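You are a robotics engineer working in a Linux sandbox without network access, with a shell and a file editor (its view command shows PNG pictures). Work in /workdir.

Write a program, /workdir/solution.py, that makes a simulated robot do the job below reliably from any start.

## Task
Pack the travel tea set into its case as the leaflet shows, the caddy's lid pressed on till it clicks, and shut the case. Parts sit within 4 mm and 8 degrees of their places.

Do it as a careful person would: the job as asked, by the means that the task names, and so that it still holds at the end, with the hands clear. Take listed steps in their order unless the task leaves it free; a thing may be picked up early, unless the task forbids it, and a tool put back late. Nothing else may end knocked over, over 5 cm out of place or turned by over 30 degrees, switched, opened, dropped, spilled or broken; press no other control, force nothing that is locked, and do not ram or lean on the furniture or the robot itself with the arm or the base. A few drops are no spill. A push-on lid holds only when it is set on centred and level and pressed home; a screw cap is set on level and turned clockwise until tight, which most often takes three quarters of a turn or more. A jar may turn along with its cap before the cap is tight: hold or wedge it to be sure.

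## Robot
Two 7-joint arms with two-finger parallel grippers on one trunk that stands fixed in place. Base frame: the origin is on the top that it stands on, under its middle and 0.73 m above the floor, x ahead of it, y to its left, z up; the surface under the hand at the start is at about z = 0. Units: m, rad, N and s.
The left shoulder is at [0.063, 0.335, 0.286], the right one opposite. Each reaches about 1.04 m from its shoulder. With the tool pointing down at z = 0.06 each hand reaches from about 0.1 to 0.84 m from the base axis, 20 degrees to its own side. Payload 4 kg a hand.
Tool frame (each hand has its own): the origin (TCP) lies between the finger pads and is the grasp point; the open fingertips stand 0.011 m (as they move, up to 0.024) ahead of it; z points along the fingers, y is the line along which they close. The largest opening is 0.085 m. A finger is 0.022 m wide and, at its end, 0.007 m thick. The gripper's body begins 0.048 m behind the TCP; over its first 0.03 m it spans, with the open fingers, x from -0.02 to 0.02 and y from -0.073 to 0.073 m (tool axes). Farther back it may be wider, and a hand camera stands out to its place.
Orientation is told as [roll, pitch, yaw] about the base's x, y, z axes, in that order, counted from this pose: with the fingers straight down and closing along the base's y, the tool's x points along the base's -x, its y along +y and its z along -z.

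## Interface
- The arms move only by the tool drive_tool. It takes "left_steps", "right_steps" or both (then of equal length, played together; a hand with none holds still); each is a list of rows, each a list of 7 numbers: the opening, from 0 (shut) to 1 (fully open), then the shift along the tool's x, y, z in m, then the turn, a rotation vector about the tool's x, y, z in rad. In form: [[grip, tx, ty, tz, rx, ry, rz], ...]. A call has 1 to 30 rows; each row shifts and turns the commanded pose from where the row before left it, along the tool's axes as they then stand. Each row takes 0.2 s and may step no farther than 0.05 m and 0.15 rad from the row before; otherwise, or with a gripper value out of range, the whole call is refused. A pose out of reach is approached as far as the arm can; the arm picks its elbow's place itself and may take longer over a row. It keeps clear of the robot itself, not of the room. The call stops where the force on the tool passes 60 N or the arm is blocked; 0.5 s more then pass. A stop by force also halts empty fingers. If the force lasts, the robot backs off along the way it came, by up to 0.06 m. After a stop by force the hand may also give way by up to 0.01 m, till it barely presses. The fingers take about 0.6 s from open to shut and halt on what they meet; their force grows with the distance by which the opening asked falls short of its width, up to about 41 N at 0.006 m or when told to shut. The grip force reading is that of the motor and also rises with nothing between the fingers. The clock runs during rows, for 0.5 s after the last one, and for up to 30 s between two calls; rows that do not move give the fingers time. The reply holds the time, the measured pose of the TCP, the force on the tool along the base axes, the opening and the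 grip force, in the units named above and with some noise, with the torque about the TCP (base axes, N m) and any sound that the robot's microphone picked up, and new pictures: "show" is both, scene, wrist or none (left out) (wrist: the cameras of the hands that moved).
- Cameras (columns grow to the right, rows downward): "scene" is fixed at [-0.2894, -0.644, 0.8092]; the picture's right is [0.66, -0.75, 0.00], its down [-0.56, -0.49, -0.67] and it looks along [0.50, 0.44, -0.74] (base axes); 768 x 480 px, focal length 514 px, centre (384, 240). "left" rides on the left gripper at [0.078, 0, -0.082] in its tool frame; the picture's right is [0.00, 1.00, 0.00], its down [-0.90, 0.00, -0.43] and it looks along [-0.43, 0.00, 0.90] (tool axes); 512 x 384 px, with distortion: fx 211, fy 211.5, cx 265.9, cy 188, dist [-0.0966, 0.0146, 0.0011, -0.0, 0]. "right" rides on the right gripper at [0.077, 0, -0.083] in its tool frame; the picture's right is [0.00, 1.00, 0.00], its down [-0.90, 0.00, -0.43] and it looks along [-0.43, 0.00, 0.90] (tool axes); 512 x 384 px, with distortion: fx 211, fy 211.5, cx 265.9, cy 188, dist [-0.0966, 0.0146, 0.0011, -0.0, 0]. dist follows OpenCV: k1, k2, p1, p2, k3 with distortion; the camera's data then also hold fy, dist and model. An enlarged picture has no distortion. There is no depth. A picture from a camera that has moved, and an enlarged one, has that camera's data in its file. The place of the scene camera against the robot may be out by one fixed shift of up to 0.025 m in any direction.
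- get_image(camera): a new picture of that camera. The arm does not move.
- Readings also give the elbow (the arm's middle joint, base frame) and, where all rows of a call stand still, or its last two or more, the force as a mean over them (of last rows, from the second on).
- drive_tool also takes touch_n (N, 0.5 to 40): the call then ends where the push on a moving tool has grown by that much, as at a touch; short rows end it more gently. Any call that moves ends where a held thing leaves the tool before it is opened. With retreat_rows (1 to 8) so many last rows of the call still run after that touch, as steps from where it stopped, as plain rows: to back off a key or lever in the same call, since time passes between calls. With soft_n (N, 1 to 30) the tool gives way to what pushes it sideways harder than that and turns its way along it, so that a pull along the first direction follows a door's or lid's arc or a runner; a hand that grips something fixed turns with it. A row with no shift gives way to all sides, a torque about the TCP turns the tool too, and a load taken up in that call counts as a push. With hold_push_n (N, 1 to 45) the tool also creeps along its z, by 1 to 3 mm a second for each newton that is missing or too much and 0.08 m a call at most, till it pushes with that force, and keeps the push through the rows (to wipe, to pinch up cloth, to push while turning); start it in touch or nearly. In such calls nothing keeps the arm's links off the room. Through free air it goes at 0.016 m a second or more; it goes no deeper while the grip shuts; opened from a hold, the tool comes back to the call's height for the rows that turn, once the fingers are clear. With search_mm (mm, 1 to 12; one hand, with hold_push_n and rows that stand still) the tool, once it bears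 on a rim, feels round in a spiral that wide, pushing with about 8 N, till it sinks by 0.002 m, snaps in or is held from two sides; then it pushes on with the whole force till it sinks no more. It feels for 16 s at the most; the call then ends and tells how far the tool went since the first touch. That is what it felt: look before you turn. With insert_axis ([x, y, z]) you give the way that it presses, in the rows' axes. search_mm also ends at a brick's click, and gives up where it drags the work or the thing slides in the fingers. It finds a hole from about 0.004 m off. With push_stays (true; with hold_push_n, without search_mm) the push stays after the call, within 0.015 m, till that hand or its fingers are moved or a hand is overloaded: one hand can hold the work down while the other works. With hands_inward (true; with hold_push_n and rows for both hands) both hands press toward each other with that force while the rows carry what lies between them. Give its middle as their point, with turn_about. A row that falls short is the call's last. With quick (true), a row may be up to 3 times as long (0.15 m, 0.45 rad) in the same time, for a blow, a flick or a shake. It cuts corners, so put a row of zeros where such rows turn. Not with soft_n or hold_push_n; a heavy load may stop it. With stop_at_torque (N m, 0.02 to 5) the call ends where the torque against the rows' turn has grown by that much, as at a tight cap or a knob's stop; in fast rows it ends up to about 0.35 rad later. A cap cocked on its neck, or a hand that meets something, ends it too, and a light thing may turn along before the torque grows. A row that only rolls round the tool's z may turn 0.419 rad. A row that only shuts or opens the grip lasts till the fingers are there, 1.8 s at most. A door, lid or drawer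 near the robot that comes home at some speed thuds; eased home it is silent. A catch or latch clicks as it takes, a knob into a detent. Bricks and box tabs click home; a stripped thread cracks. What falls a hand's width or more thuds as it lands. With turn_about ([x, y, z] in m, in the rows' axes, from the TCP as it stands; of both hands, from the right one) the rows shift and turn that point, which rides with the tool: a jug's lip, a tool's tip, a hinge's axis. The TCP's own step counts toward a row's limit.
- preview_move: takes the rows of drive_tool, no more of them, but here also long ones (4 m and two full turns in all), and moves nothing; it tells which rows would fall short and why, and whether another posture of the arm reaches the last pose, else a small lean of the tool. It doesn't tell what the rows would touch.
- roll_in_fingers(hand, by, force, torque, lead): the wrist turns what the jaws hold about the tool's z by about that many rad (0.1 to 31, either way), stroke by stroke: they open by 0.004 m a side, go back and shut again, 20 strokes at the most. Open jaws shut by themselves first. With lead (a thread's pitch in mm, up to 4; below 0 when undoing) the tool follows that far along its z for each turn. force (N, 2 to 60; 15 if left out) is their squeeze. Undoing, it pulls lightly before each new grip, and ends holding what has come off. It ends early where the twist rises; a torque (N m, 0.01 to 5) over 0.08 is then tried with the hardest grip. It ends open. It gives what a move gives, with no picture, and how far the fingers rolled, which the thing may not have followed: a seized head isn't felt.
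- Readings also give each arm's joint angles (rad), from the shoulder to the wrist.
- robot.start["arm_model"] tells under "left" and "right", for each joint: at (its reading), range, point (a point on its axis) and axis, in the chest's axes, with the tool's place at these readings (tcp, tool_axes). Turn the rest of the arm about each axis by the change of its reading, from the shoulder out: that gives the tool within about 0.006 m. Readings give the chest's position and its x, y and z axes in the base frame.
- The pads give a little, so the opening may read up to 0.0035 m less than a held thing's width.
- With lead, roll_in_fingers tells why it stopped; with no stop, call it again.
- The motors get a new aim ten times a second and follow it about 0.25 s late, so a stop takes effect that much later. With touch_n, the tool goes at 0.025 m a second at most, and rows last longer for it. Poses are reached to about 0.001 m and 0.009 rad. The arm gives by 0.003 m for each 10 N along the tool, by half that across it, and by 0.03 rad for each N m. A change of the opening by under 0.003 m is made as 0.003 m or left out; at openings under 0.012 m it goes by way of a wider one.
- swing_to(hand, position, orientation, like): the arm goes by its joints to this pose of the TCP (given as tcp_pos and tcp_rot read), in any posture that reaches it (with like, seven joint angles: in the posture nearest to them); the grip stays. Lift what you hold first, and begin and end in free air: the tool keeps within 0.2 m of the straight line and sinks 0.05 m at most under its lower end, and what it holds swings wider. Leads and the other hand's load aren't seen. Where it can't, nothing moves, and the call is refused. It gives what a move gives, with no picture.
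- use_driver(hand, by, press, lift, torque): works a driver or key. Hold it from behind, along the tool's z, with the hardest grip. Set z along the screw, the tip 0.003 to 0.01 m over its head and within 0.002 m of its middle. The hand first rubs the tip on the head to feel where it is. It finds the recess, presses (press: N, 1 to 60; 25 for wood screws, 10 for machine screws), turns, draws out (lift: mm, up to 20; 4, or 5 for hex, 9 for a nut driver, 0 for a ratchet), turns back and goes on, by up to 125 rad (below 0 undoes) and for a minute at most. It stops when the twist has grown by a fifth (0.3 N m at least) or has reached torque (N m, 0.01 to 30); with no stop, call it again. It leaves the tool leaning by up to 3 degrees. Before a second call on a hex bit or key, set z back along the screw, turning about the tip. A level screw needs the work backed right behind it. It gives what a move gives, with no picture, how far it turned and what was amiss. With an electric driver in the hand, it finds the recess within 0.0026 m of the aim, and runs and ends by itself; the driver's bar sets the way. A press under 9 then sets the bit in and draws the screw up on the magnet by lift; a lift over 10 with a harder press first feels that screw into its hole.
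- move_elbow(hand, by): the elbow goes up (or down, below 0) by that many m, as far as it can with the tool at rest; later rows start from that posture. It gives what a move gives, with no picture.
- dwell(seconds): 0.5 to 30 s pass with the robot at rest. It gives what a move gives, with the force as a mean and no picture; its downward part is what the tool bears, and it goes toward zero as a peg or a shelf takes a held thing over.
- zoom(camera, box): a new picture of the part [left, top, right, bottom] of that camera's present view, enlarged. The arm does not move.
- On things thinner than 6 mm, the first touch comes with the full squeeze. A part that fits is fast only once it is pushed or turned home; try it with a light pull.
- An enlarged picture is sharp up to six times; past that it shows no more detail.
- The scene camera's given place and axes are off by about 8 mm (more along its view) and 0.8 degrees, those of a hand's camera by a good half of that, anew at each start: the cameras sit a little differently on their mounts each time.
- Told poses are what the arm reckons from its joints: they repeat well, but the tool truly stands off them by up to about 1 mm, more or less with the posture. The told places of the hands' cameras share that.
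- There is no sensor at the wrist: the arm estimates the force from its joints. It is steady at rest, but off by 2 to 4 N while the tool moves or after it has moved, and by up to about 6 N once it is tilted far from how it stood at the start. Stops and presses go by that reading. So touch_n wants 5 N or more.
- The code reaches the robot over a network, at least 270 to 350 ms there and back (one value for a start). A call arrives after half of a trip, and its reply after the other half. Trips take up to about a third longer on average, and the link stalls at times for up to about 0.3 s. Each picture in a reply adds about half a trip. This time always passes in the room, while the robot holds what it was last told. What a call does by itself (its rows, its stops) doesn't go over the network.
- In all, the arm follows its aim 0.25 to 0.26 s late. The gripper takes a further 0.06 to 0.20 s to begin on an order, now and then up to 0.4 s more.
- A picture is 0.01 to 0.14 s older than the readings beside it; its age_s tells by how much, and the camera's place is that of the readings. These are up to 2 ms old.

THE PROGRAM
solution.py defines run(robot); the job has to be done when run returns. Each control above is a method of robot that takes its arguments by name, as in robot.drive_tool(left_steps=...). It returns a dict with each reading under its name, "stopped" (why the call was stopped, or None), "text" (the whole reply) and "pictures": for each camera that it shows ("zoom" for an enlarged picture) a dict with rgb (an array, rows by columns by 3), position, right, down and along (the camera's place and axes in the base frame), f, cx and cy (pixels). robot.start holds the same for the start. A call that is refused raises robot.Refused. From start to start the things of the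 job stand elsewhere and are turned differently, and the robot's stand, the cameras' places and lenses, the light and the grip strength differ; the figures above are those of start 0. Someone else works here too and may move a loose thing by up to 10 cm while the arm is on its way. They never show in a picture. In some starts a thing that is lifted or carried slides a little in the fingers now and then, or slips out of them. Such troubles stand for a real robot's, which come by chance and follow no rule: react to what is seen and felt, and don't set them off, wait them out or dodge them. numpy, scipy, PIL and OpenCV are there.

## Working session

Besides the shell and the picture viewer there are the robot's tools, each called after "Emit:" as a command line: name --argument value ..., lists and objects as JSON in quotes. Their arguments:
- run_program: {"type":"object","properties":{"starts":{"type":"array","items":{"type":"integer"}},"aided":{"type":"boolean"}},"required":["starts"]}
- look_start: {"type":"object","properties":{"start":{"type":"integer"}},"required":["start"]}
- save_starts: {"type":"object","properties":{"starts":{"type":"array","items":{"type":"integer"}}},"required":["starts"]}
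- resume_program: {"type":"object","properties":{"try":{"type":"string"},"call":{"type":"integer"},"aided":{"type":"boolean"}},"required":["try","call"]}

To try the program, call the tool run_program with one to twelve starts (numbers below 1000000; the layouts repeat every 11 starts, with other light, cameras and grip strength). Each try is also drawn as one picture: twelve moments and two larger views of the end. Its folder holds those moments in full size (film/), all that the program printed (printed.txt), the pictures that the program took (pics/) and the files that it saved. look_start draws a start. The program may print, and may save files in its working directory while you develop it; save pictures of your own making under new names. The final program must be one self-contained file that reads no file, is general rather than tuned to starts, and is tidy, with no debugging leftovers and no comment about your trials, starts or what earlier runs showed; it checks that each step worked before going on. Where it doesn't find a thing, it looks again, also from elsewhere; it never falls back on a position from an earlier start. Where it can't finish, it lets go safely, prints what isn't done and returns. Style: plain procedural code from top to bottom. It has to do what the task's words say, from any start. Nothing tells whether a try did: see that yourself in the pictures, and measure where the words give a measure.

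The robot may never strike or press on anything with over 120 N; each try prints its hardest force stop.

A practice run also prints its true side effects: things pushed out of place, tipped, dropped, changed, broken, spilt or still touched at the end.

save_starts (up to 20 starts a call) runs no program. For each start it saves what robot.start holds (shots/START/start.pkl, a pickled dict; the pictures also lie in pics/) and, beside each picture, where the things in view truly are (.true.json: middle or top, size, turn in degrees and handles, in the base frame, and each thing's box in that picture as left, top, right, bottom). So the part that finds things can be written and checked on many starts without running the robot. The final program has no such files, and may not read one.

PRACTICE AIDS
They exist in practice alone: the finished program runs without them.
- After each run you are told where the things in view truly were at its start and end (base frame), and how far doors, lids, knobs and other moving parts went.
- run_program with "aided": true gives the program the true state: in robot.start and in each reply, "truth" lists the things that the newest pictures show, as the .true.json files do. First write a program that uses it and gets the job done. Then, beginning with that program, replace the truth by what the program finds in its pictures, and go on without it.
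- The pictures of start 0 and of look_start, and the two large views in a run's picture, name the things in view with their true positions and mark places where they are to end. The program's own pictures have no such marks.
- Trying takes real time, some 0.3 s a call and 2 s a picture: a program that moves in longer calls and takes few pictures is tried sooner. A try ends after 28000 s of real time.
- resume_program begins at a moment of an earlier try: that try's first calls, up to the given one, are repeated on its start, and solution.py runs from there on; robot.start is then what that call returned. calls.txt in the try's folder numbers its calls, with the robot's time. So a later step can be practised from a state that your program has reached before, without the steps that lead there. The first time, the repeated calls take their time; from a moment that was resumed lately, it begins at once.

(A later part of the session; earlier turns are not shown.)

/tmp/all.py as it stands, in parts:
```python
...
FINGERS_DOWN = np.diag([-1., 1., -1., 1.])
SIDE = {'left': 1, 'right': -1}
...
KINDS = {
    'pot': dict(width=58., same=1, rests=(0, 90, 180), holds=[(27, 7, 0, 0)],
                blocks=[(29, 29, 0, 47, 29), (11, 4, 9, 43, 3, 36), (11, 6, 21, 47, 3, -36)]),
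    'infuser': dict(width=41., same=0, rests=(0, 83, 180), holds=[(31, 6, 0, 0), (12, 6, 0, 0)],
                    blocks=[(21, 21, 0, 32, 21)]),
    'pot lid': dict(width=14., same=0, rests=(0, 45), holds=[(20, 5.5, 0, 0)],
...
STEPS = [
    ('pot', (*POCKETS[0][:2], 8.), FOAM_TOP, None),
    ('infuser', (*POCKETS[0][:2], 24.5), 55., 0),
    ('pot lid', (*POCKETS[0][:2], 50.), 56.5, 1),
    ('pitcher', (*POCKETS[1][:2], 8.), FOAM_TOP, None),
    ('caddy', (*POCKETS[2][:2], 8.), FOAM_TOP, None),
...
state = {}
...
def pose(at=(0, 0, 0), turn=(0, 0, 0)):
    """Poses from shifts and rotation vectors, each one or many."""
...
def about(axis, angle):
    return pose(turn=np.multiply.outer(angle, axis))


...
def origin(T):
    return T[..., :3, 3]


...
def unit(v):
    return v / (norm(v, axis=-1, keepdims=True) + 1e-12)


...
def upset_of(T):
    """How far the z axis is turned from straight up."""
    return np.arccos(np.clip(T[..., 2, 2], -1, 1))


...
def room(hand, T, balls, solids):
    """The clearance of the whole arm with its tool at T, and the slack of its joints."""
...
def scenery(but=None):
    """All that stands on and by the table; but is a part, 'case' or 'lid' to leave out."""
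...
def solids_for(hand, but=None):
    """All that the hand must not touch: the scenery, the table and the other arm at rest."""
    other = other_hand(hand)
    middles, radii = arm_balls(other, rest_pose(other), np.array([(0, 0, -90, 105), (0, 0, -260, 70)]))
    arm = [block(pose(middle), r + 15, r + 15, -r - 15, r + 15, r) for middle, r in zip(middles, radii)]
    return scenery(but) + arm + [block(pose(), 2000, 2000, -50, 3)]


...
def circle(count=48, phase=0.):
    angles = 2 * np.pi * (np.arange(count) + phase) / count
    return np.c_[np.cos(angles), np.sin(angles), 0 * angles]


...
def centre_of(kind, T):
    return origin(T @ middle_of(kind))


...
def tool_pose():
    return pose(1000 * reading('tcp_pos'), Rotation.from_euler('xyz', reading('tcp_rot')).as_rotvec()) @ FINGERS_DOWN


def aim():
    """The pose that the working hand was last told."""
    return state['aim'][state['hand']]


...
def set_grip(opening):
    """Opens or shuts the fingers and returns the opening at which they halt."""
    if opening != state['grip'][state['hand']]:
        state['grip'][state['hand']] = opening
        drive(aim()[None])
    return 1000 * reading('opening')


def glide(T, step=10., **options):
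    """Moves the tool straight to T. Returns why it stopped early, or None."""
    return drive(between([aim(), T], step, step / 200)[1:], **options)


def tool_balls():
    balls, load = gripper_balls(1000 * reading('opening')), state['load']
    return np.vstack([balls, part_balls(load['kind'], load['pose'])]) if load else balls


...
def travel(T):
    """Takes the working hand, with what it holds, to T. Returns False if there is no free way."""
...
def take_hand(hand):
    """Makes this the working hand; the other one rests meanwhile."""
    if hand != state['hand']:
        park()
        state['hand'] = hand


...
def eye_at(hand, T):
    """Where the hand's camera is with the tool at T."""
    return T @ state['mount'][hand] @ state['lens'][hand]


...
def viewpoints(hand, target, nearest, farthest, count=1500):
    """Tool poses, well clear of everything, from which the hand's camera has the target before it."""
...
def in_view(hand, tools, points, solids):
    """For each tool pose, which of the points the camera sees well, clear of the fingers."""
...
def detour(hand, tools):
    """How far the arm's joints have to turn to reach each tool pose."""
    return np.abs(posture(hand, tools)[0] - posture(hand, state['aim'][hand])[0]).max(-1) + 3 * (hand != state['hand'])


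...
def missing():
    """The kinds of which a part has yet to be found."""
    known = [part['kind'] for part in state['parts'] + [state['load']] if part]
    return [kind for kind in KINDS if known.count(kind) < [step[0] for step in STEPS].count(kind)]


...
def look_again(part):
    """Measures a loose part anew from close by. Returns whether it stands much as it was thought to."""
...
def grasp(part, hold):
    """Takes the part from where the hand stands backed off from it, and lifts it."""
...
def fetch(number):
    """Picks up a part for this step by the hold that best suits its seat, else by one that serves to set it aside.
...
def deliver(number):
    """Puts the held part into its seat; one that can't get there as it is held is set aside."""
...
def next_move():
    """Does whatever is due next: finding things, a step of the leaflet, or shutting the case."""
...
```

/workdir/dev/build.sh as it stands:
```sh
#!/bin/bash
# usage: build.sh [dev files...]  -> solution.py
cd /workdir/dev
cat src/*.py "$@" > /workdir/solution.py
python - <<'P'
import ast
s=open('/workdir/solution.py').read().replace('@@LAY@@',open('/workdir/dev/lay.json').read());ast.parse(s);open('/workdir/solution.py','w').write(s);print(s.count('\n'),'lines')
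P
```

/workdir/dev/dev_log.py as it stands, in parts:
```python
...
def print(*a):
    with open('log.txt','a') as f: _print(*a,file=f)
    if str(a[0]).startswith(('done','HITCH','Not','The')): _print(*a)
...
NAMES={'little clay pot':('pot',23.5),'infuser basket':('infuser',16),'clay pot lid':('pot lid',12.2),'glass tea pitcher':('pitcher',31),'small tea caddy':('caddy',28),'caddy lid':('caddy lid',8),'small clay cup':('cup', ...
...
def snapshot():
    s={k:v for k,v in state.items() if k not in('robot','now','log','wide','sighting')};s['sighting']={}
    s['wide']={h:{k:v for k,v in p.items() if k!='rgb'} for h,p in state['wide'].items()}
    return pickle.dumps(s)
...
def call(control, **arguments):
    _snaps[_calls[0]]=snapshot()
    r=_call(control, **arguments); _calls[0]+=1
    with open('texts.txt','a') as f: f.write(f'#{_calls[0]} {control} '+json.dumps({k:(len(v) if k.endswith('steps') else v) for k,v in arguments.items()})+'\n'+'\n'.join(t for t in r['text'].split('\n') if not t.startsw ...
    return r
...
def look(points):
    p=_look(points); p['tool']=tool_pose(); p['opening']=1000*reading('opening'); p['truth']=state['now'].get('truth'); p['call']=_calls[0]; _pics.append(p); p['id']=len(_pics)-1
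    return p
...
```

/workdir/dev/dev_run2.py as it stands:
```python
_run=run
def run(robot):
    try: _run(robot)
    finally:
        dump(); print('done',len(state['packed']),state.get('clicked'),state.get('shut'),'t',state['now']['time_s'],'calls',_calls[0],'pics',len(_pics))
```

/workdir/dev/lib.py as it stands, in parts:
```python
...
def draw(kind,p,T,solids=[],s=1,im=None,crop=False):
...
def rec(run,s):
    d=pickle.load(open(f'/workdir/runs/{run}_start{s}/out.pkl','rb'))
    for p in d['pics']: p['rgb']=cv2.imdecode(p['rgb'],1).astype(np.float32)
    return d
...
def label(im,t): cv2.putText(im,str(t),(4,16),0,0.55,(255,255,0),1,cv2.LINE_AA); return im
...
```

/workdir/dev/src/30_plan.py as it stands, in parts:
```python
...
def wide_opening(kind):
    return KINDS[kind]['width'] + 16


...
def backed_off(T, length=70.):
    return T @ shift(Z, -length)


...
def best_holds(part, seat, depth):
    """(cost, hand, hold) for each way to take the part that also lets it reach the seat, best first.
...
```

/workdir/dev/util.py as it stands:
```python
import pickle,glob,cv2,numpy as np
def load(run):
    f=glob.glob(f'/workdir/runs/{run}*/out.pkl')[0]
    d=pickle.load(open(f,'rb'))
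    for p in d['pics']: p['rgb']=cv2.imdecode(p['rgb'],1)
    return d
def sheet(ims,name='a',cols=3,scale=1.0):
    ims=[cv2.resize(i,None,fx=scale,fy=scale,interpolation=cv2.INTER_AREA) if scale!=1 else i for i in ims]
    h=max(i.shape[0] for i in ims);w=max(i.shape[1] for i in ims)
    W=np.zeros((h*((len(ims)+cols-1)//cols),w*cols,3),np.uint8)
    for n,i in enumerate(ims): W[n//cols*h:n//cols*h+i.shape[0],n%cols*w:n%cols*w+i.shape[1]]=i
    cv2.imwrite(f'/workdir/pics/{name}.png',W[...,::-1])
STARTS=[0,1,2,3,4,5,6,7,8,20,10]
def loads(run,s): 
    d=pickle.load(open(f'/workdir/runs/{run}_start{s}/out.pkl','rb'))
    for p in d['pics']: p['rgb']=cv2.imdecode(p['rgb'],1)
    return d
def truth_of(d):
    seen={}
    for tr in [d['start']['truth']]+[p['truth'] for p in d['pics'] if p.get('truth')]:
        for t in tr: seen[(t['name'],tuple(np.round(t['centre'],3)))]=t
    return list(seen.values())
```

```bash
cd /workdir/dev; cat > dev_drop.py <<'E'
# ---- dev: lets go of parts in mid-carry
_follow=follow; _dropped=set(); _rng=[None]; _plan={}
DROP_STEPS=range(11); TIP=0.0
_hover=hover
def hover(seats,depth):
    n=len(state['packed'])
    if _rng[0] is None: _rng[0]=np.random.default_rng(int(abs(state['case'][0,3])*1000))
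    r=_rng[0]
    if n in _dropped or n not in DROP_STEPS: return _hover(seats,depth)
    _dropped.add(n); _plan['armed']=True
    try: return _hover(seats,depth)
    finally: _plan['armed']=False
def follow(path,gaps):
    r=_rng[0]
    if not _plan.get('armed') or len(path)<12: return _follow(path,gaps)
    _plan['armed']=False
    k=int(len(path)*r.uniform(0.25,0.97)); hand=state['hand']; kind=state['load']['kind']
    _c=globals()['call']
    def cut_call(control,**a):
        rows=a[hand+'_steps']
        if len(rows)<30 or True:
            globals()['call']=_c
            j=max(1,min(len(rows)-1,int(len(rows)*r.uniform(0.2,0.9))))
            rows=[list(x) for x in rows[:j+2]]
            for x in rows[j:]: x[0]=(KINDS[kind]['width']+8)/85
            rows+= [[0,0,0,0,0,0,0]]*4
            rep=_c(control,**{hand+'_steps':rows[:30]})
            rep=dict(_c(control,**{hand+'_steps':[[0,0,0,0,0,0,0]]}),stopped='dropped')
            print('HITCH-DROP',kind,origin(tool_pose()).round())
            return rep
    globals()['call']=cut_call
    try: _follow(path,gaps)
    finally: globals()['call']=_c
_inspect=inspect
def inspect(picture,cells,fallen):
    n=len(state['parts']);_inspect(picture,cells,fallen)
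    if fallen:
        for p in state['parts'][n:]:
            c=centre_of(p['kind'],p['pose']);ts=[t for t in picture['truth'] or [] if NAMES.get(t['name'],'x')[0]==p['kind']]
            t=min(ts,key=lambda t:norm(np.array(t['centre'])*1e3-c)) if ts else None
            print('HITCH-FOUND',p['kind'],origin(inv(state['case'])@pose(c)).round(),'upset %d'%np.degrees(upset_of(p['pose'])),'truth',t and ((c-np.array(t['centre'])*1e3).round(),t.get('tilt')))
E
./build.sh dev_log.py dev_drop.py dev_run2.py
```

```text
2114 lines
```

Emit:
run_program --starts '[22,24,27,29]' --aided true

```text
start 22: the program ran to its end; ended at 782 s after 439 calls; force stops 0; side effects: none; picture: runs/021_start22/film.png
truly, at the start (base frame, m): travel tea case middle [0.215, -0.223, 0.015], turned -89.0 degrees; little clay pot middle [0.243, -0.021, 0.026], turned -72.0 degrees; infuser basket middle [0.236, 0.199, 0.024], turned 61.0 degrees; clay pot lid middle [0.224, 0.098, 0.02], turned 51.0 degrees; glass tea pitcher middle [0.317, -0.427, 0.039], turned -33.0 degrees; small tea caddy middle [0.351, -0.539, 0.036], turned 72.0 degrees; small clay cup middle [0.126, 0.178, 0.024], turned 92.0 degrees; small clay cup middle [0.136, 0.087, 0.024], turned 168.0 degrees; small clay cup middle [0.157, -0.458, 0.024], turned -19.0 degrees; small clay cup middle [0.228, -0.43, 0.024], turned -90.0 degrees; bamboo tea scoop middle [0.104, -0.551, 0.013], turned 69.0 degrees; caddy lid middle [0.231, -0.585, 0.016], turned -130.0 degrees; travel tea case lid middle [0.351, -0.222, 0.093], turned to 108.0 degrees (shut 0.0, open 108.0); tea set leaflet middle [0.487, 0.171, 0.133], turned -90.0 degrees; first tea set board middle [0.233, 0.11, 0.004],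 turned -90.0 degrees; second tea set board middle [0.233, -0.5, 0.004], turned -90.0 degrees
truly, at the end (base frame, m): travel tea case middle [0.215, -0.223, 0.015], turned -89.0 degrees; little clay pot middle [0.24, -0.152, 0.032], turned -91.0 degrees; infuser basket middle [0.236, 0.199, 0.024], turned 61.0 degrees; clay pot lid middle [0.224, 0.098, 0.02], turned 51.0 degrees; glass tea pitcher middle [0.317, -0.427, 0.039], turned -33.0 degrees; small tea caddy middle [0.351, -0.539, 0.036], turned 72.0 degrees; small clay cup middle [0.126, 0.178, 0.024], turned 92.0 degrees; small clay cup middle [0.136, 0.087, 0.024], turned 168.0 degrees; small clay cup middle [0.157, -0.458, 0.024], turned -19.0 degrees; small clay cup middle [0.228, -0.43, 0.024], turned -90.0 degrees; bamboo tea scoop middle [0.104, -0.551, 0.013], turned 69.0 degrees; caddy lid middle [0.231, -0.585, 0.016], turned -130.0 degrees; second tea set board middle [0.233, -0.5, 0.004], turned -90.0 degrees
truly, parts that move: travel tea case lid turns from 0 (shut) to 108 (open) degrees: 108 at the start, 108 to 108 on the way, 108 at the end
HITCH-DROP pot [ 241. -150.   81.]
HITCH #123 a part slipped out of the fingers
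HITCH #146 not found: pot
HITCH #175 not found: pot
HITCH #215 not found: pot
HITCH #238 not found: pot
HITCH #267 not found: pot
HITCH #310 not found: pot
HITCH #333 not found: pot
HITCH #364 not found: pot
HITCH #409 not found: pot
HITCH #433 not found: pot
Not done: pack the pot, pack the infuser, pack the pot lid, pack the pitcher, pack the caddy, pack the caddy lid, pack the cup, pack the cup, pack the cup, pack the cup, pack the scoop, shut the case
done 0 None False t 781.5 calls 439 pics 220

start 24: the program ran to its end; ended at 1166 s after 662 calls; force stops 0; side effects: none; picture: runs/021_start24/film.png
truly, at the start (base frame, m): travel tea case middle [0.309, -0.123, 0.015], turned -163.0 degrees; little clay pot middle [0.381, 0.195, 0.032], turned -18.0 degrees; infuser basket middle [0.407, 0.301, 0.024], turned -147.0 degrees; clay pot lid middle [0.276, 0.191, 0.02], turned -59.0 degrees; glass tea pitcher middle [0.413, -0.34, 0.039], turned -90.0 degrees; small tea caddy middle [0.4, -0.418, 0.036], turned 175.0 degrees; small clay cup middle [0.291, 0.305, 0.024], turned -124.0 degrees; small clay cup middle [0.233, 0.087, 0.02], turned -19.0 degrees; small clay cup middle [0.245, -0.33, 0.024], turned -90.0 degrees; bamboo tea scoop middle [0.201, -0.425, 0.013], turned -110.0 degrees; caddy lid middle [0.327, -0.492, 0.016], turned 51.0 degrees; travel tea case lid middle [0.349, -0.253, 0.093], turned to 108.0 degrees (shut 0.0, open 108.0); tea set leaflet middle [0.613, 0.278, 0.133], turned -87.0 degrees; first tea set board middle [0.337, 0.211, 0.004], turned -88.0 degrees; second tea set board middle [0.333, -0.4, 0.004], turned -90.0 degrees
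truly, at the end (base frame, m): travel tea case middle [0.311, -0.126, 0.015], turned -164.0 degrees; little clay pot middle [0.386, -0.132, 0.032], turned -164.0 degrees; infuser basket middle [0.388, -0.132, 0.041], turned -172.0 degrees; clay pot lid middle [0.388, -0.133, 0.062], turned -39.0 degrees; glass tea pitcher middle [0.294, -0.159, 0.039], turned -165.0 degrees; small tea caddy middle [0.311, -0.209, 0.057], turned -42.0 degrees; small clay cup middle [0.291, 0.304, 0.024], turned -124.0 degrees; small clay cup middle [0.233, 0.087, 0.02], turned -19.0 degrees; small clay cup middle [0.245, -0.33, 0.024], turned -90.0 degrees; small clay cup middle [0.334, -0.306, 0.024], turned 15.0 degrees; bamboo tea scoop middle [0.201, -0.425, 0.013], turned -110.0 degrees; caddy lid middle [0.327, -0.492, 0.016], turned 51.0 degrees
truly, parts that move: travel tea case lid turns from 0 (shut) to 108 (open) degrees: 108 at the start, 108 to 108 on the way, 108 at the end
HITCH-DROP pot [408. -30. 111.]
HITCH #107 a part slipped out of the fingers
HITCH-FOUND pot [ -75. -131.   26.] upset 90 truth (array([-0., -1., -2.]), 90)
HITCH #186 the pot is not where it was
HITCH-FOUND pot [-128. -153.   24.] upset 0 truth (array([ 0.,  1., -0.]), 0)
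HITCH-DROP infuser [456.  96. 108.]
HITCH #229 a part slipped out of the fingers
HITCH-FOUND infuser [-213. -218.   24.] upset 0 truth (array([-1.,  0.,  0.]), 0)
HITCH-DROP pot lid [383. -39. 105.]
HITCH #265 a part slipped out of the fingers
HITCH-FOUND pot lid [ -94. -110.    5.] upset 170 truth (array([-0., -1., -7.]), 0)
HITCH #268 there is no way to take the pot lid
HITCH-FOUND pot lid [ -94. -110.   13.] upset 0 truth (array([-0., -1.,  1.]), 0)
HITCH-DROP pitcher [ 409. -329.  206.]
HITCH #308 a part slipped out of the fingers
HITCH-FOUND pitcher [-50. 222.  45.] upset 178 truth (array([-1., -1.,  8.]), 0)
HITCH-DROP caddy [ 322. -236.  253.]
HITCH #365 a part slipped out of the fingers
HITCH #390 not found: caddy
HITCH #422 not found: caddy
HITCH #444 not found: caddy
HITCH #475 not found: caddy
HITCH #498 not found: caddy
HITCH #528 not found: caddy
HITCH #550 not found: caddy
HITCH #575 not found: caddy
HITCH #596 not found: caddy
HITCH #622 not found: caddy
HITCH #655 not found: caddy
Not done: pack the caddy, pack the caddy lid, pack the cup, pack the cup, pack the cup, pack the cup, pack the scoop, shut the case
done 4 None False t 1165.4 calls 662 pics 285

start 27: the program ran to its end; ended at 454 s after 223 calls; force stops 0; side effects: none; picture: runs/021_start27/film.png
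truly, at the start (base frame, m): travel tea case middle [0.253, -0.17, 0.015], turned -179.0 degrees; little clay pot middle [0.214, 0.024, 0.032], turned -71.0 degrees; infuser basket middle [0.332, 0.197, 0.024], turned 136.0 degrees; clay pot lid middle [0.316, -0.037, 0.012], turned -36.0 degrees; glass tea pitcher middle [0.313, -0.44, 0.039], turned -90.0 degrees; small tea caddy middle [0.365, -0.53, 0.033], turned 167.0 degrees; small clay cup middle [0.158, 0.157, 0.024], turned 93.0 degrees; small clay cup middle [0.111, -0.017, 0.016], turned 124.0 degrees; small clay cup middle [0.145, -0.43, 0.024], turned -90.0 degrees; small clay cup middle [0.228, -0.43, 0.024], turned -90.0 degrees; bamboo tea scoop middle [0.213, -0.518, 0.016], turned 15.0 degrees; caddy lid middle [0.286, -0.604, 0.016], turned 34.0 degrees; tea set leaflet middle [0.491, 0.097, 0.133], turned -92.0 degrees; travel tea case lid middle [0.256, -0.305, 0.093], turned to 108.0 degrees (shut 0.0, open 108.0); second tea set board middle [0.233, -0.5, 0.004], turned -90.0 degrees
truly, at the end (base frame, m): travel tea case middle [0.253, -0.17, 0.015], turned -179.0 degrees; little clay pot middle [0.323, -0.194, 0.032], turned -177.0 degrees; infuser basket middle [0.324, -0.194, 0.041], turned 156.0 degrees; clay pot lid middle [0.321, -0.066, 0.013], turned 55.0 degrees; glass tea pitcher middle [0.313, -0.44, 0.039], turned -90.0 degrees; small tea caddy middle [0.365, -0.53, 0.033], turned 167.0 degrees; small clay cup middle [0.158, 0.157, 0.024], turned 93.0 degrees; small clay cup middle [0.111, -0.017, 0.016], turned 124.0 degrees; small clay cup middle [0.228, -0.43, 0.024], turned -90.0 degrees; bamboo tea scoop middle [0.213, -0.518, 0.016], turned 15.0 degrees; caddy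 lid middle [0.286, -0.604, 0.016], turned 34.0 degrees; second tea set board middle [0.233, -0.5, 0.004], turned -90.0 degrees; travel tea case lid middle [0.256, -0.305, 0.093], turned to 108.0 degrees (shut 0.0, open 108.0)
truly, parts that move: travel tea case lid turns from 0 (shut) to 108 (open) degrees: 108 at the start, 108 to 108 on the way, 108 at the end
HITCH-DROP pot [270. -34.  85.]
HITCH #103 a part slipped out of the fingers
HITCH-FOUND pot [ -18. -132.   23.] upset 0 truth (array([ 1.,  1., -1.]), 0)
HITCH-DROP infuser [376.   2. 105.]
HITCH #140 a part slipped out of the fingers
HITCH-FOUND infuser [-114. -170.   20.] upset 53 truth (array([-0.,  0., -1.]), 54)
HITCH-DROP pot lid [ 327. -118.   95.]
HITCH #189 a part slipped out of the fingers
HITCH-FOUND pot lid [ -71. -101.   15.] upset 135 truth (array([ 0., -1.,  2.]), 136)
HITCH #192 there is no way to take the pot lid
HITCH-FOUND pot lid [ -71. -102.   17.] upset 135 truth (array([ 0., -1.,  4.]), 136)
HITCH #195 there is no way to take the pot lid
HITCH-FOUND pot lid [-65. -98.  17.] upset 42 truth (array([-5., -4.,  4.]), 136)
HITCH #198 there is no way to take the pot lid
HITCH-FOUND pot lid [-65. -98.  17.] upset 42 truth (array([-5., -4.,  4.]), 136)
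HITCH #201 there is no way to take the pot lid
HITCH-FOUND pot lid [ -70. -101.   10.] upset 137 truth (array([-1., -1., -3.]), 136)
HITCH #204 there is no way to take the pot lid
HITCH-FOUND pot lid [ -70. -101.   11.] upset 137 truth (array([-1., -1., -2.]), 136)
HITCH #207 there is no way to take the pot lid
HITCH-FOUND pot lid [-13. -41.  21.] upset 177 truth (array([-56., -62.,   8.]), 136)
HITCH #210 there is no way to take the pot lid
HITCH-FOUND pot lid [ -70. -101.   13.] upset 136 truth (array([-0., -1.,  0.]), 136)
HITCH #213 there is no way to take the pot lid
HITCH-FOUND pot lid [ -71. -101.   15.] upset 135 truth (array([ 0., -1.,  2.]), 136)
HITCH #216 there is no way to take the pot lid
Not done: pack the pot lid, pack the pitcher, pack the caddy, pack the caddy lid, pack the cup, pack the cup, pack the cup, pack the cup, pack the scoop, shut the case
done 2 None False t 453.8 calls 223 pics 88

start 29: the program ran to its end; ended at 1095 s after 546 calls; force stops 0; side effects: none; picture: runs/021_start29/film.png
truly, at the start (base frame, m): travel tea case middle [0.32, -0.122, 0.015], turned -168.0 degrees; little clay pot middle [0.409, 0.14, 0.032], turned 90.0 degrees; infuser basket middle [0.449, 0.31, 0.024], turned -171.0 degrees; clay pot lid middle [0.328, 0.22, 0.02], turned -90.0 degrees; glass tea pitcher middle [0.418, -0.358, 0.039], turned -23.0 degrees; small tea caddy middle [0.343, -0.422, 0.036], turned 79.0 degrees; small clay cup middle [0.372, 0.324, 0.021], turned 28.0 degrees; small clay cup middle [0.235, 0.199, 0.024], turned -164.0 degrees; small clay cup middle [0.245, -0.33, 0.024], turned -90.0 degrees; small clay cup middle [0.33, -0.349, 0.024], turned -100.0 degrees; bamboo tea scoop middle [0.271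, -0.496, 0.016], turned 88.0 degrees; caddy lid middle [0.34, -0.503, 0.016], turned 66.0 degrees; travel tea case lid middle [0.349, -0.255, 0.093], turned to 108.0 degrees (shut 0.0, open 108.0); tea set leaflet middle [0.616, 0.193, 0.133], turned -87.0 degrees; first tea set board middle [0.333, 0.21, 0.004], turned -90.0 degrees; second tea set board middle [0.333, -0.4, 0.004], turned -90.0 degrees
truly, at the end (base frame, m): travel tea case middle [0.32, -0.122, 0.015], turned -168.0 degrees; little clay pot middle [0.395, -0.133, 0.032], turned -168.0 degrees; infuser basket middle [0.397, -0.134, 0.041], turned -138.0 degrees; clay pot lid middle [0.397, -0.133, 0.062], turned 135.0 degrees; glass tea pitcher middle [0.301, -0.156, 0.039], turned -168.0 degrees; small tea caddy middle [0.234, -0.17, 0.036], turned 162.0 degrees; small clay cup middle [0.372, 0.324, 0.021], turned 28.0 degrees; small clay cup middle [0.235, 0.199, 0.024], turned -164.0 degrees; small clay cup middle [0.245, -0.33, 0.024], turned -90.0 degrees; small clay cup middle [0.305, -0.377, 0.027], turned -13.0 degrees; bamboo tea scoop middle [0.269, -0.5, 0.016], turned 92.0 degrees; caddy lid middle [0.207, -0.005, 0.022], turned 60.0 degrees
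truly, parts that move: travel tea case lid turns from 0 (shut) to 108 (open) degrees: 108 at the start, 108 to 108 on the way, 108 at the end
HITCH-DROP pot [424.  35.  84.]
HITCH #98 a part slipped out of the fingers
HITCH-FOUND pot [-143. -140.   23.] upset 0 truth (array([-0.,  0., -1.]), 0)
HITCH-DROP infuser [483. 179. 103.]
HITCH #139 a part slipped out of the fingers
HITCH-FOUND infuser [-238. -290.   17.] upset 0 truth (array([-0., -0.,  0.]), 0)
HITCH-DROP pot lid [ 404. -110.  109.]
HITCH #176 a part slipped out of the fingers
HITCH-FOUND pot lid [-64. -53.  38.] upset 0 truth (array([ 0., -0.,  0.]), 0)
HITCH-DROP pitcher [ 517. -187.  129.]
HITCH #217 a part slipped out of the fingers
HITCH-FOUND pitcher [-219.   66.   38.] upset 174 truth (array([-0.,  2.,  8.]), 0)
HITCH-DROP caddy [ 319. -261.  262.]
HITCH #275 a part slipped out of the fingers
HITCH-FOUND caddy [ 79. 328.  25.] upset 89 truth (array([-1., -1., -3.]), 90)
HITCH-DROP caddy lid [ 328. -346.  188.]
HITCH #331 a part slipped out of the fingers
HITCH-FOUND caddy lid [-25. 176.  19.] upset 22 truth (array([0., 1., 5.]), 160)
HITCH #526 the caddy lid is not where it was
HITCH-FOUND caddy lid [  89. -141.   21.] upset 51 truth (array([-3.,  3., -1.]), 90)
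HITCH #543 the caddy lid is not where it was
Not done: pack the caddy lid, pack the cup, pack the cup, pack the cup, pack the cup, pack the scoop, shut the case
done 5 None False t 1095.0 calls 546 pics 149
```

```bash
cd /workdir/dev
cat > t16.py <<'E'
from lib import *
ims=[]
def add(run,s,sel,mx):
    d=rec(run,s);k=0
    for n in d['notes']:
        if sel(n,d['pics'][n['pics'][0]]['call']) and k<mx:
            state.update(pickle.loads(n['state']));p=d['pics'][n['pics'][0]];k+=1
            ims.append(label(draw(n['kind'],p,n['T'],[],2,crop=320),f"{s}/{p['id']} {n['what']} {n['kind']} {n['score']:.2f} u{np.degrees(upset_of(n['T'])):.0f}"))
add('021',22,lambda n,c:c>123 and n['kind']=='pot',2)
add('021',24,lambda n,c:107<c<190 and n['kind']=='pot' and n['what'] in('again',),2)
add('021',24,lambda n,c:265<c<272 and n['kind']=='pot lid',1)
add('021',24,lambda n,c:308<c<335 and n['kind']=='pitcher' and n['score']>0.5,2)
add('021',27,lambda n,c:c>189 and n['kind']=='pot lid',3)
add('021',29,lambda n,c:c>331 and n['kind']=='caddy lid' and n['what']!='load',10)
sheet(ims,'a',5)
E
python t16.py; grep -v "VIEW\|UNWIND\|SWUNG" ../runs/021_start29/log.txt | sed -n '/HITCH #331/,$p' | cut -c1-130 | head -50
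```

```text
HITCH #331 a part slipped out of the fingers
   found? caddy lid #334 pic [96] [ 382.1 -290.8   12.1] [-22.8  -0.4  -1.2] score 0.74 shown 0.46
HITCH-FOUND caddy lid [-25. 176.  19.] upset 22 truth (array([0., 1., 5.]), 160)
FETCH caddy lid right 6.8 34 56
   again caddy lid #337 pic [97] [ 0.3  6.9 -4.9] [ 2.4 -0.9  0. ] score 0.77 shown 1.00
FETCH caddy lid right 8.3 36 56
   again caddy lid #339 pic [98] [ 0.4 -4.   1.2] [-0.2  1.   0. ] score 0.78 shown 1.00
   measure caddy lid #342 pic [99] [-0.6 -0.2  0.3] [1.1 0.2 0. ] score 0.82 shown 1.00
   load caddy lid #349 pic [100] [-1.   3.9 -0.9] [ 0.7  0.1 -0.1] score 0.94 shown 1.00
   case case #350 pic [100, 101] [0.6 0.1 0.2] [-0.2  0.1  0.1] score 0.82 shown 0.35
   measure caddy #350 pic [100] [ 0.2  0.5 -0. ] [-0.1 -0.   0.4] score 0.86 shown 0.76
LOWER #356 caddy lid drop 0.0 left 12.2 True [ 0.5 -1.2 12.8] [ 2.  -0.5  0.7]
OFF 3.077497410348296 0.01016871821003311 [ 1.18  0.83 -0.36  2.02  0.67  1.37 -0.02]
   load caddy lid #361 pic [102] [ 0.7 -5.7 -0.1] [-14.6  -3.2   0.5] score 0.91 shown 0.67
   case case #362 pic [102, 103] [-0.1 -0.1 -0. ] [-0.  0.  0.] score 0.82 shown 0.36
   measure caddy #362 pic [102] [-0.   0.5 -0.1] [-0.2 -0.  -0.1] score 0.85 shown 0.76
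   load caddy lid #363 pic [104] [-1.   3.8  1.1] [16.7  4.2  0. ] score 0.82 shown 1.00
ASIDE 11.3 [200.   0.  22.] 90.0 38.22000238784364
   load caddy lid #366 pic [105] [-0.4  1.1 -0.2] [-0.3 -0.5  0.5] score 0.84 shown 0.94
FETCH caddy lid right 8.9 26 64
   again caddy lid #373 pic [106] [-1.4  5.4 16.7] [175.  -30.8   0. ] score 0.70 shown 1.00
FETCH caddy lid right 20.4 17 72
   again caddy lid #378 pic [107] [4.1 3.7 0.1] [-0.1  0.1 -0. ] score 0.69 shown 1.00
   measure caddy lid #381 pic [108] [ 0.7  1.7 -0.4] [-0.6  0.3  0.1] score 0.87 shown 1.00
   load caddy lid #385 pic [109] [-1.   0.2 -0.3] [ 0.8 -0.3  0.5] score 0.94 shown 0.95
ASIDE 9.2 [200.   0.  22.] 90.0 18.199297753255493
   load caddy lid #389 pic [110] [ 0.5 -1.9  0.4] [ 0.8  0.1 -0.2] score 0.90 shown 0.98
FETCH caddy lid right 8.9 26 64
   again caddy lid #396 pic [111] [-3.9 -6.9 13.7] [-73.9 162.2  -0. ] score 0.68 shown 1.00
FETCH caddy lid right 22.0 10 80
   again caddy lid #401 pic [112] [-8.8  2.3 -0.2] [-0.6  0.2 -0. ] score 0.55 shown 1.00
FETCH caddy lid right 9.1 27 64
   again caddy lid #403 pic [113] [ 7.4 -0.3 15. ] [ -33.8 -175.4    0. ] score 0.71 shown 1.00
FETCH caddy lid right 20.6 18 72
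   again caddy lid #408 pic [114] [ 3.1 -1.6  0.6] [ 0.4  1.5 -0. ] score 0.67 shown 1.00
   measure caddy lid #411 pic [115] [ 3.6 -0.5 -0.4] [-0.1 -0.4  0.2] score 0.86 shown 1.00
   load caddy lid #415 pic [116] [ 0.1 -0.4 -0.5] [ 0.3  0.4 -0.2] score 0.90 shown 0.98
ASIDE 9.4 [200.   0.  22.] 90.0 17.745025343886233
   load caddy lid #417 pic [117] [-0.2 -0.4  0.8] [-0.1 -0.3 -0.3] score 0.92 shown 0.87
FETCH caddy lid right 8.4 26 64
   again caddy lid #424 pic [118] [-8.3  0.8 14.2] [123.  129.2  -0. ] score 0.63 shown 1.00
FETCH caddy lid right 20.5 17 72
   again caddy lid #426 pic [119] [-1.5  7.9 15.1] [-151.5  -93.7   -0. ] score 0.77 shown 1.00
FETCH caddy lid right 8.3 25 64
   again caddy lid #428 pic [120] [-8.5  6.7 14.7] [160.9  77.1   0. ] score 0.68 shown 1.00
OFF 3.4193212659351744 0.009496150138683079 [-0.47  0.15  0.65  1.48 -0.1   1.53  0.12]
FETCH caddy lid left 23.2 5 88
   again caddy lid #440 pic [121] [ 2.  11.1 -0.4] [ 0.1  0.6 -0. ] score 0.59 shown 1.00
FETCH caddy lid right 9.7 27 64
   again caddy lid #451 pic [122] [-0.6 -8.  15.1] [-178.7   -9.8   -0. ] score 0.70 shown 1.00
```

View /workdir/pics/a.png

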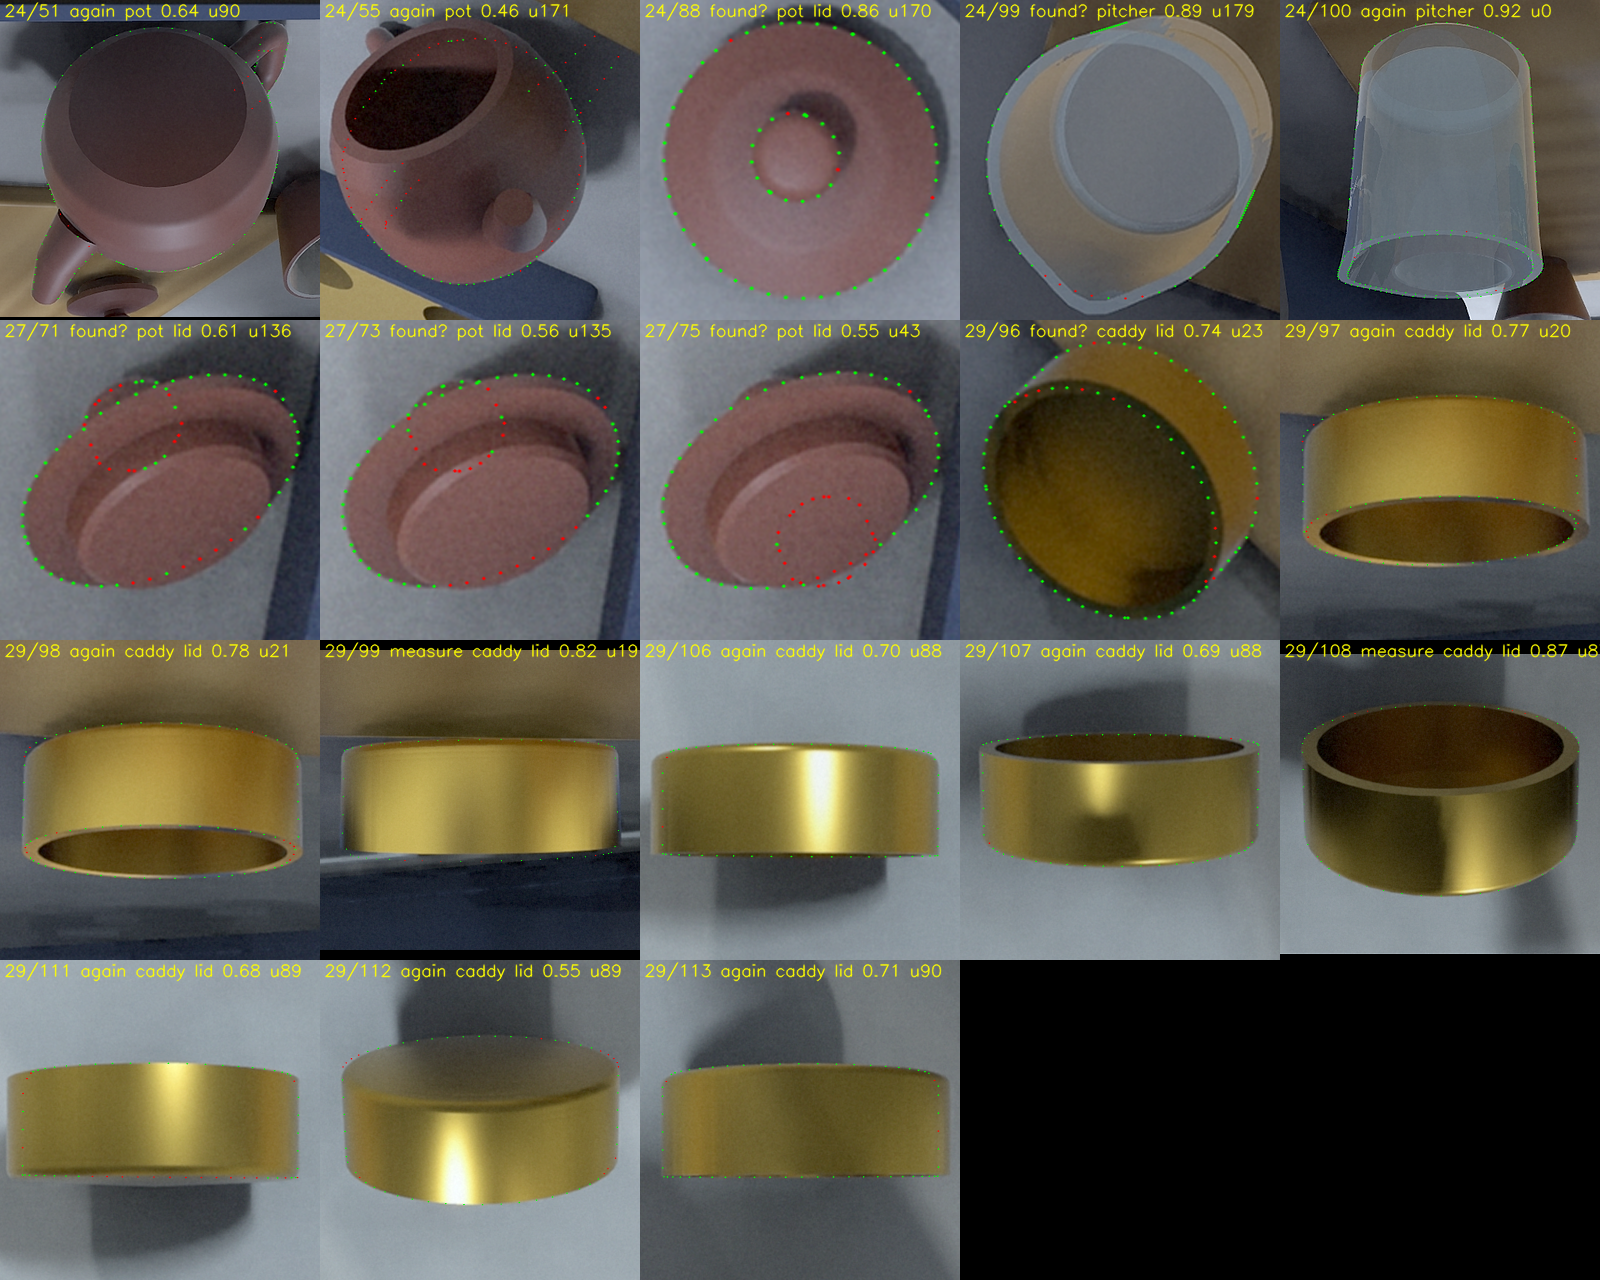

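```bash
cd /workdir/dev; cat > dev_fall.py <<'E'
# ---- dev: drops parts and photographs them
def work(robot):
    while not (state['calibrated']==set(SIDE) and not missing()):
        try: next_move()
        except RuntimeError as e: print('HITCH',e)
    r=np.random.default_rng(int(abs(state['case'][0,3])*1000)); RN={k:n for n,(k,h) in NAMES.items()}
    keep=set(r.choice([0,1,2,3,4,6,7],3,replace=False).tolist())|({0} if r.uniform()<.5 else set())
    order=sorted(range(11),key=lambda n:n not in keep)
    for n in order:
      try:
        kind=STEPS[n][0];host=STEPS[n][3]
        if n in keep and (host is None or host in state['packed']):
            for _ in range(4):
                if n not in state['packed']: deliver(n) if state['load'] else fetch(n)
            if not state['load']: continue
        for _ in range(3):
            if state['load']: break
            ways=sorted([(*w,p) for p in state['parts'] if p['kind']==kind and not p['packed'] and not p.get('junk') for w in best_holds(p,None,0)[:3]],key=lambda w:w[0])
            _,hand,hold,part=ways[0];take_hand(hand);set_grip(wide_opening(kind))
            if travel(backed_off(part['pose']@hold)) and look_again(part): grasp(part,hold)
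        hand=state['hand'];home=origin(aim());over=r.uniform()<0.35
        for _ in range(300):
            s=origin(state['case']@pose(r.uniform(-1,1,3)*[120,70,0])) if over else home+(origin(state['case'])-home)*r.uniform()+r.normal(0,40,3)
            s[2]=r.uniform(85,150)
            T=pose(s)@about(Z,r.uniform(0,7))@about(Y,r.uniform(-1,1))@about(X,r.uniform(-.4,.4))@FINGERS_DOWN
            g,sl=room(hand,T,tool_balls(),solids_for(hand))
            if g>12 and sl>.3 and travel(T): break
        state['load']=None;set_grip(85);call('dwell',seconds=1.5);spot=origin(aim())*[1,1,0]+20*Z
        glide(backed_off(aim(),40))
        known=[centre_of(p['kind'],p['pose']) for p in state['parts']]
        def truth():
            ts=[t for t in state['now']['truth'] if t['name']==RN[kind] and min(norm(np.array(t['centre'])*1e3-k) for k in known)>12]
            return min(ts,key=lambda t:norm(np.array(t['centre'])*1e3-spot)) if ts else None
        call('get_image',camera='scene');t=truth();ids=[]
        for span in ((330,500),(330,500),(150,200)):
            c=spot if t is None else np.array(t['centre'])*1e3
            tools=viewpoints(hand,c,*span)[:80];ok=in_view(hand,tools,c[None]+8*Z,scenery())[:,0]&(unit(origin(eye_at(hand,tools))-c)[:,2]>0.7)
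            tools=tools[ok]
            if len(tools) and travel(tools[np.argmin(detour(hand,tools)*0.3+r.uniform(0,1,len(tools)))]):
                if span[0]>300:
                    p=look(c+r.normal(0,25,3)*[1,1,0]+150*circle(4));ids.append(('tile',p['id']));t=truth() or t
                    if t: ids.append(('close',look(np.array(t['centre'])*1e3+62*circle(8))['id']))
                else: ids.append(('again',look(c+45*circle(8))['id']))
        print('HITCH-FALL',kind,t and (origin(inv(state['case'])@pose(np.array(t['centre'])*1e3)).round(),t.get('tilt')))
        _notes.append(dict(what='fall',kind=kind,pics=[i for _,i in ids],tags=[a for a,_ in ids],truth=t,state=snapshot()))
        if t: state['parts'].append(dict(kind='pitcher',pose=pose(np.array(t['centre'])*1e3-31*Z),packed=False,fallen=True,junk=True))
      except Exception as e:
        print('HITCH',repr(e))
        if state['load']: state['load']=None;set_grip(85)
E
./build.sh dev_log.py dev_fall.py dev_run2.py
```

```text
2122 lines
```

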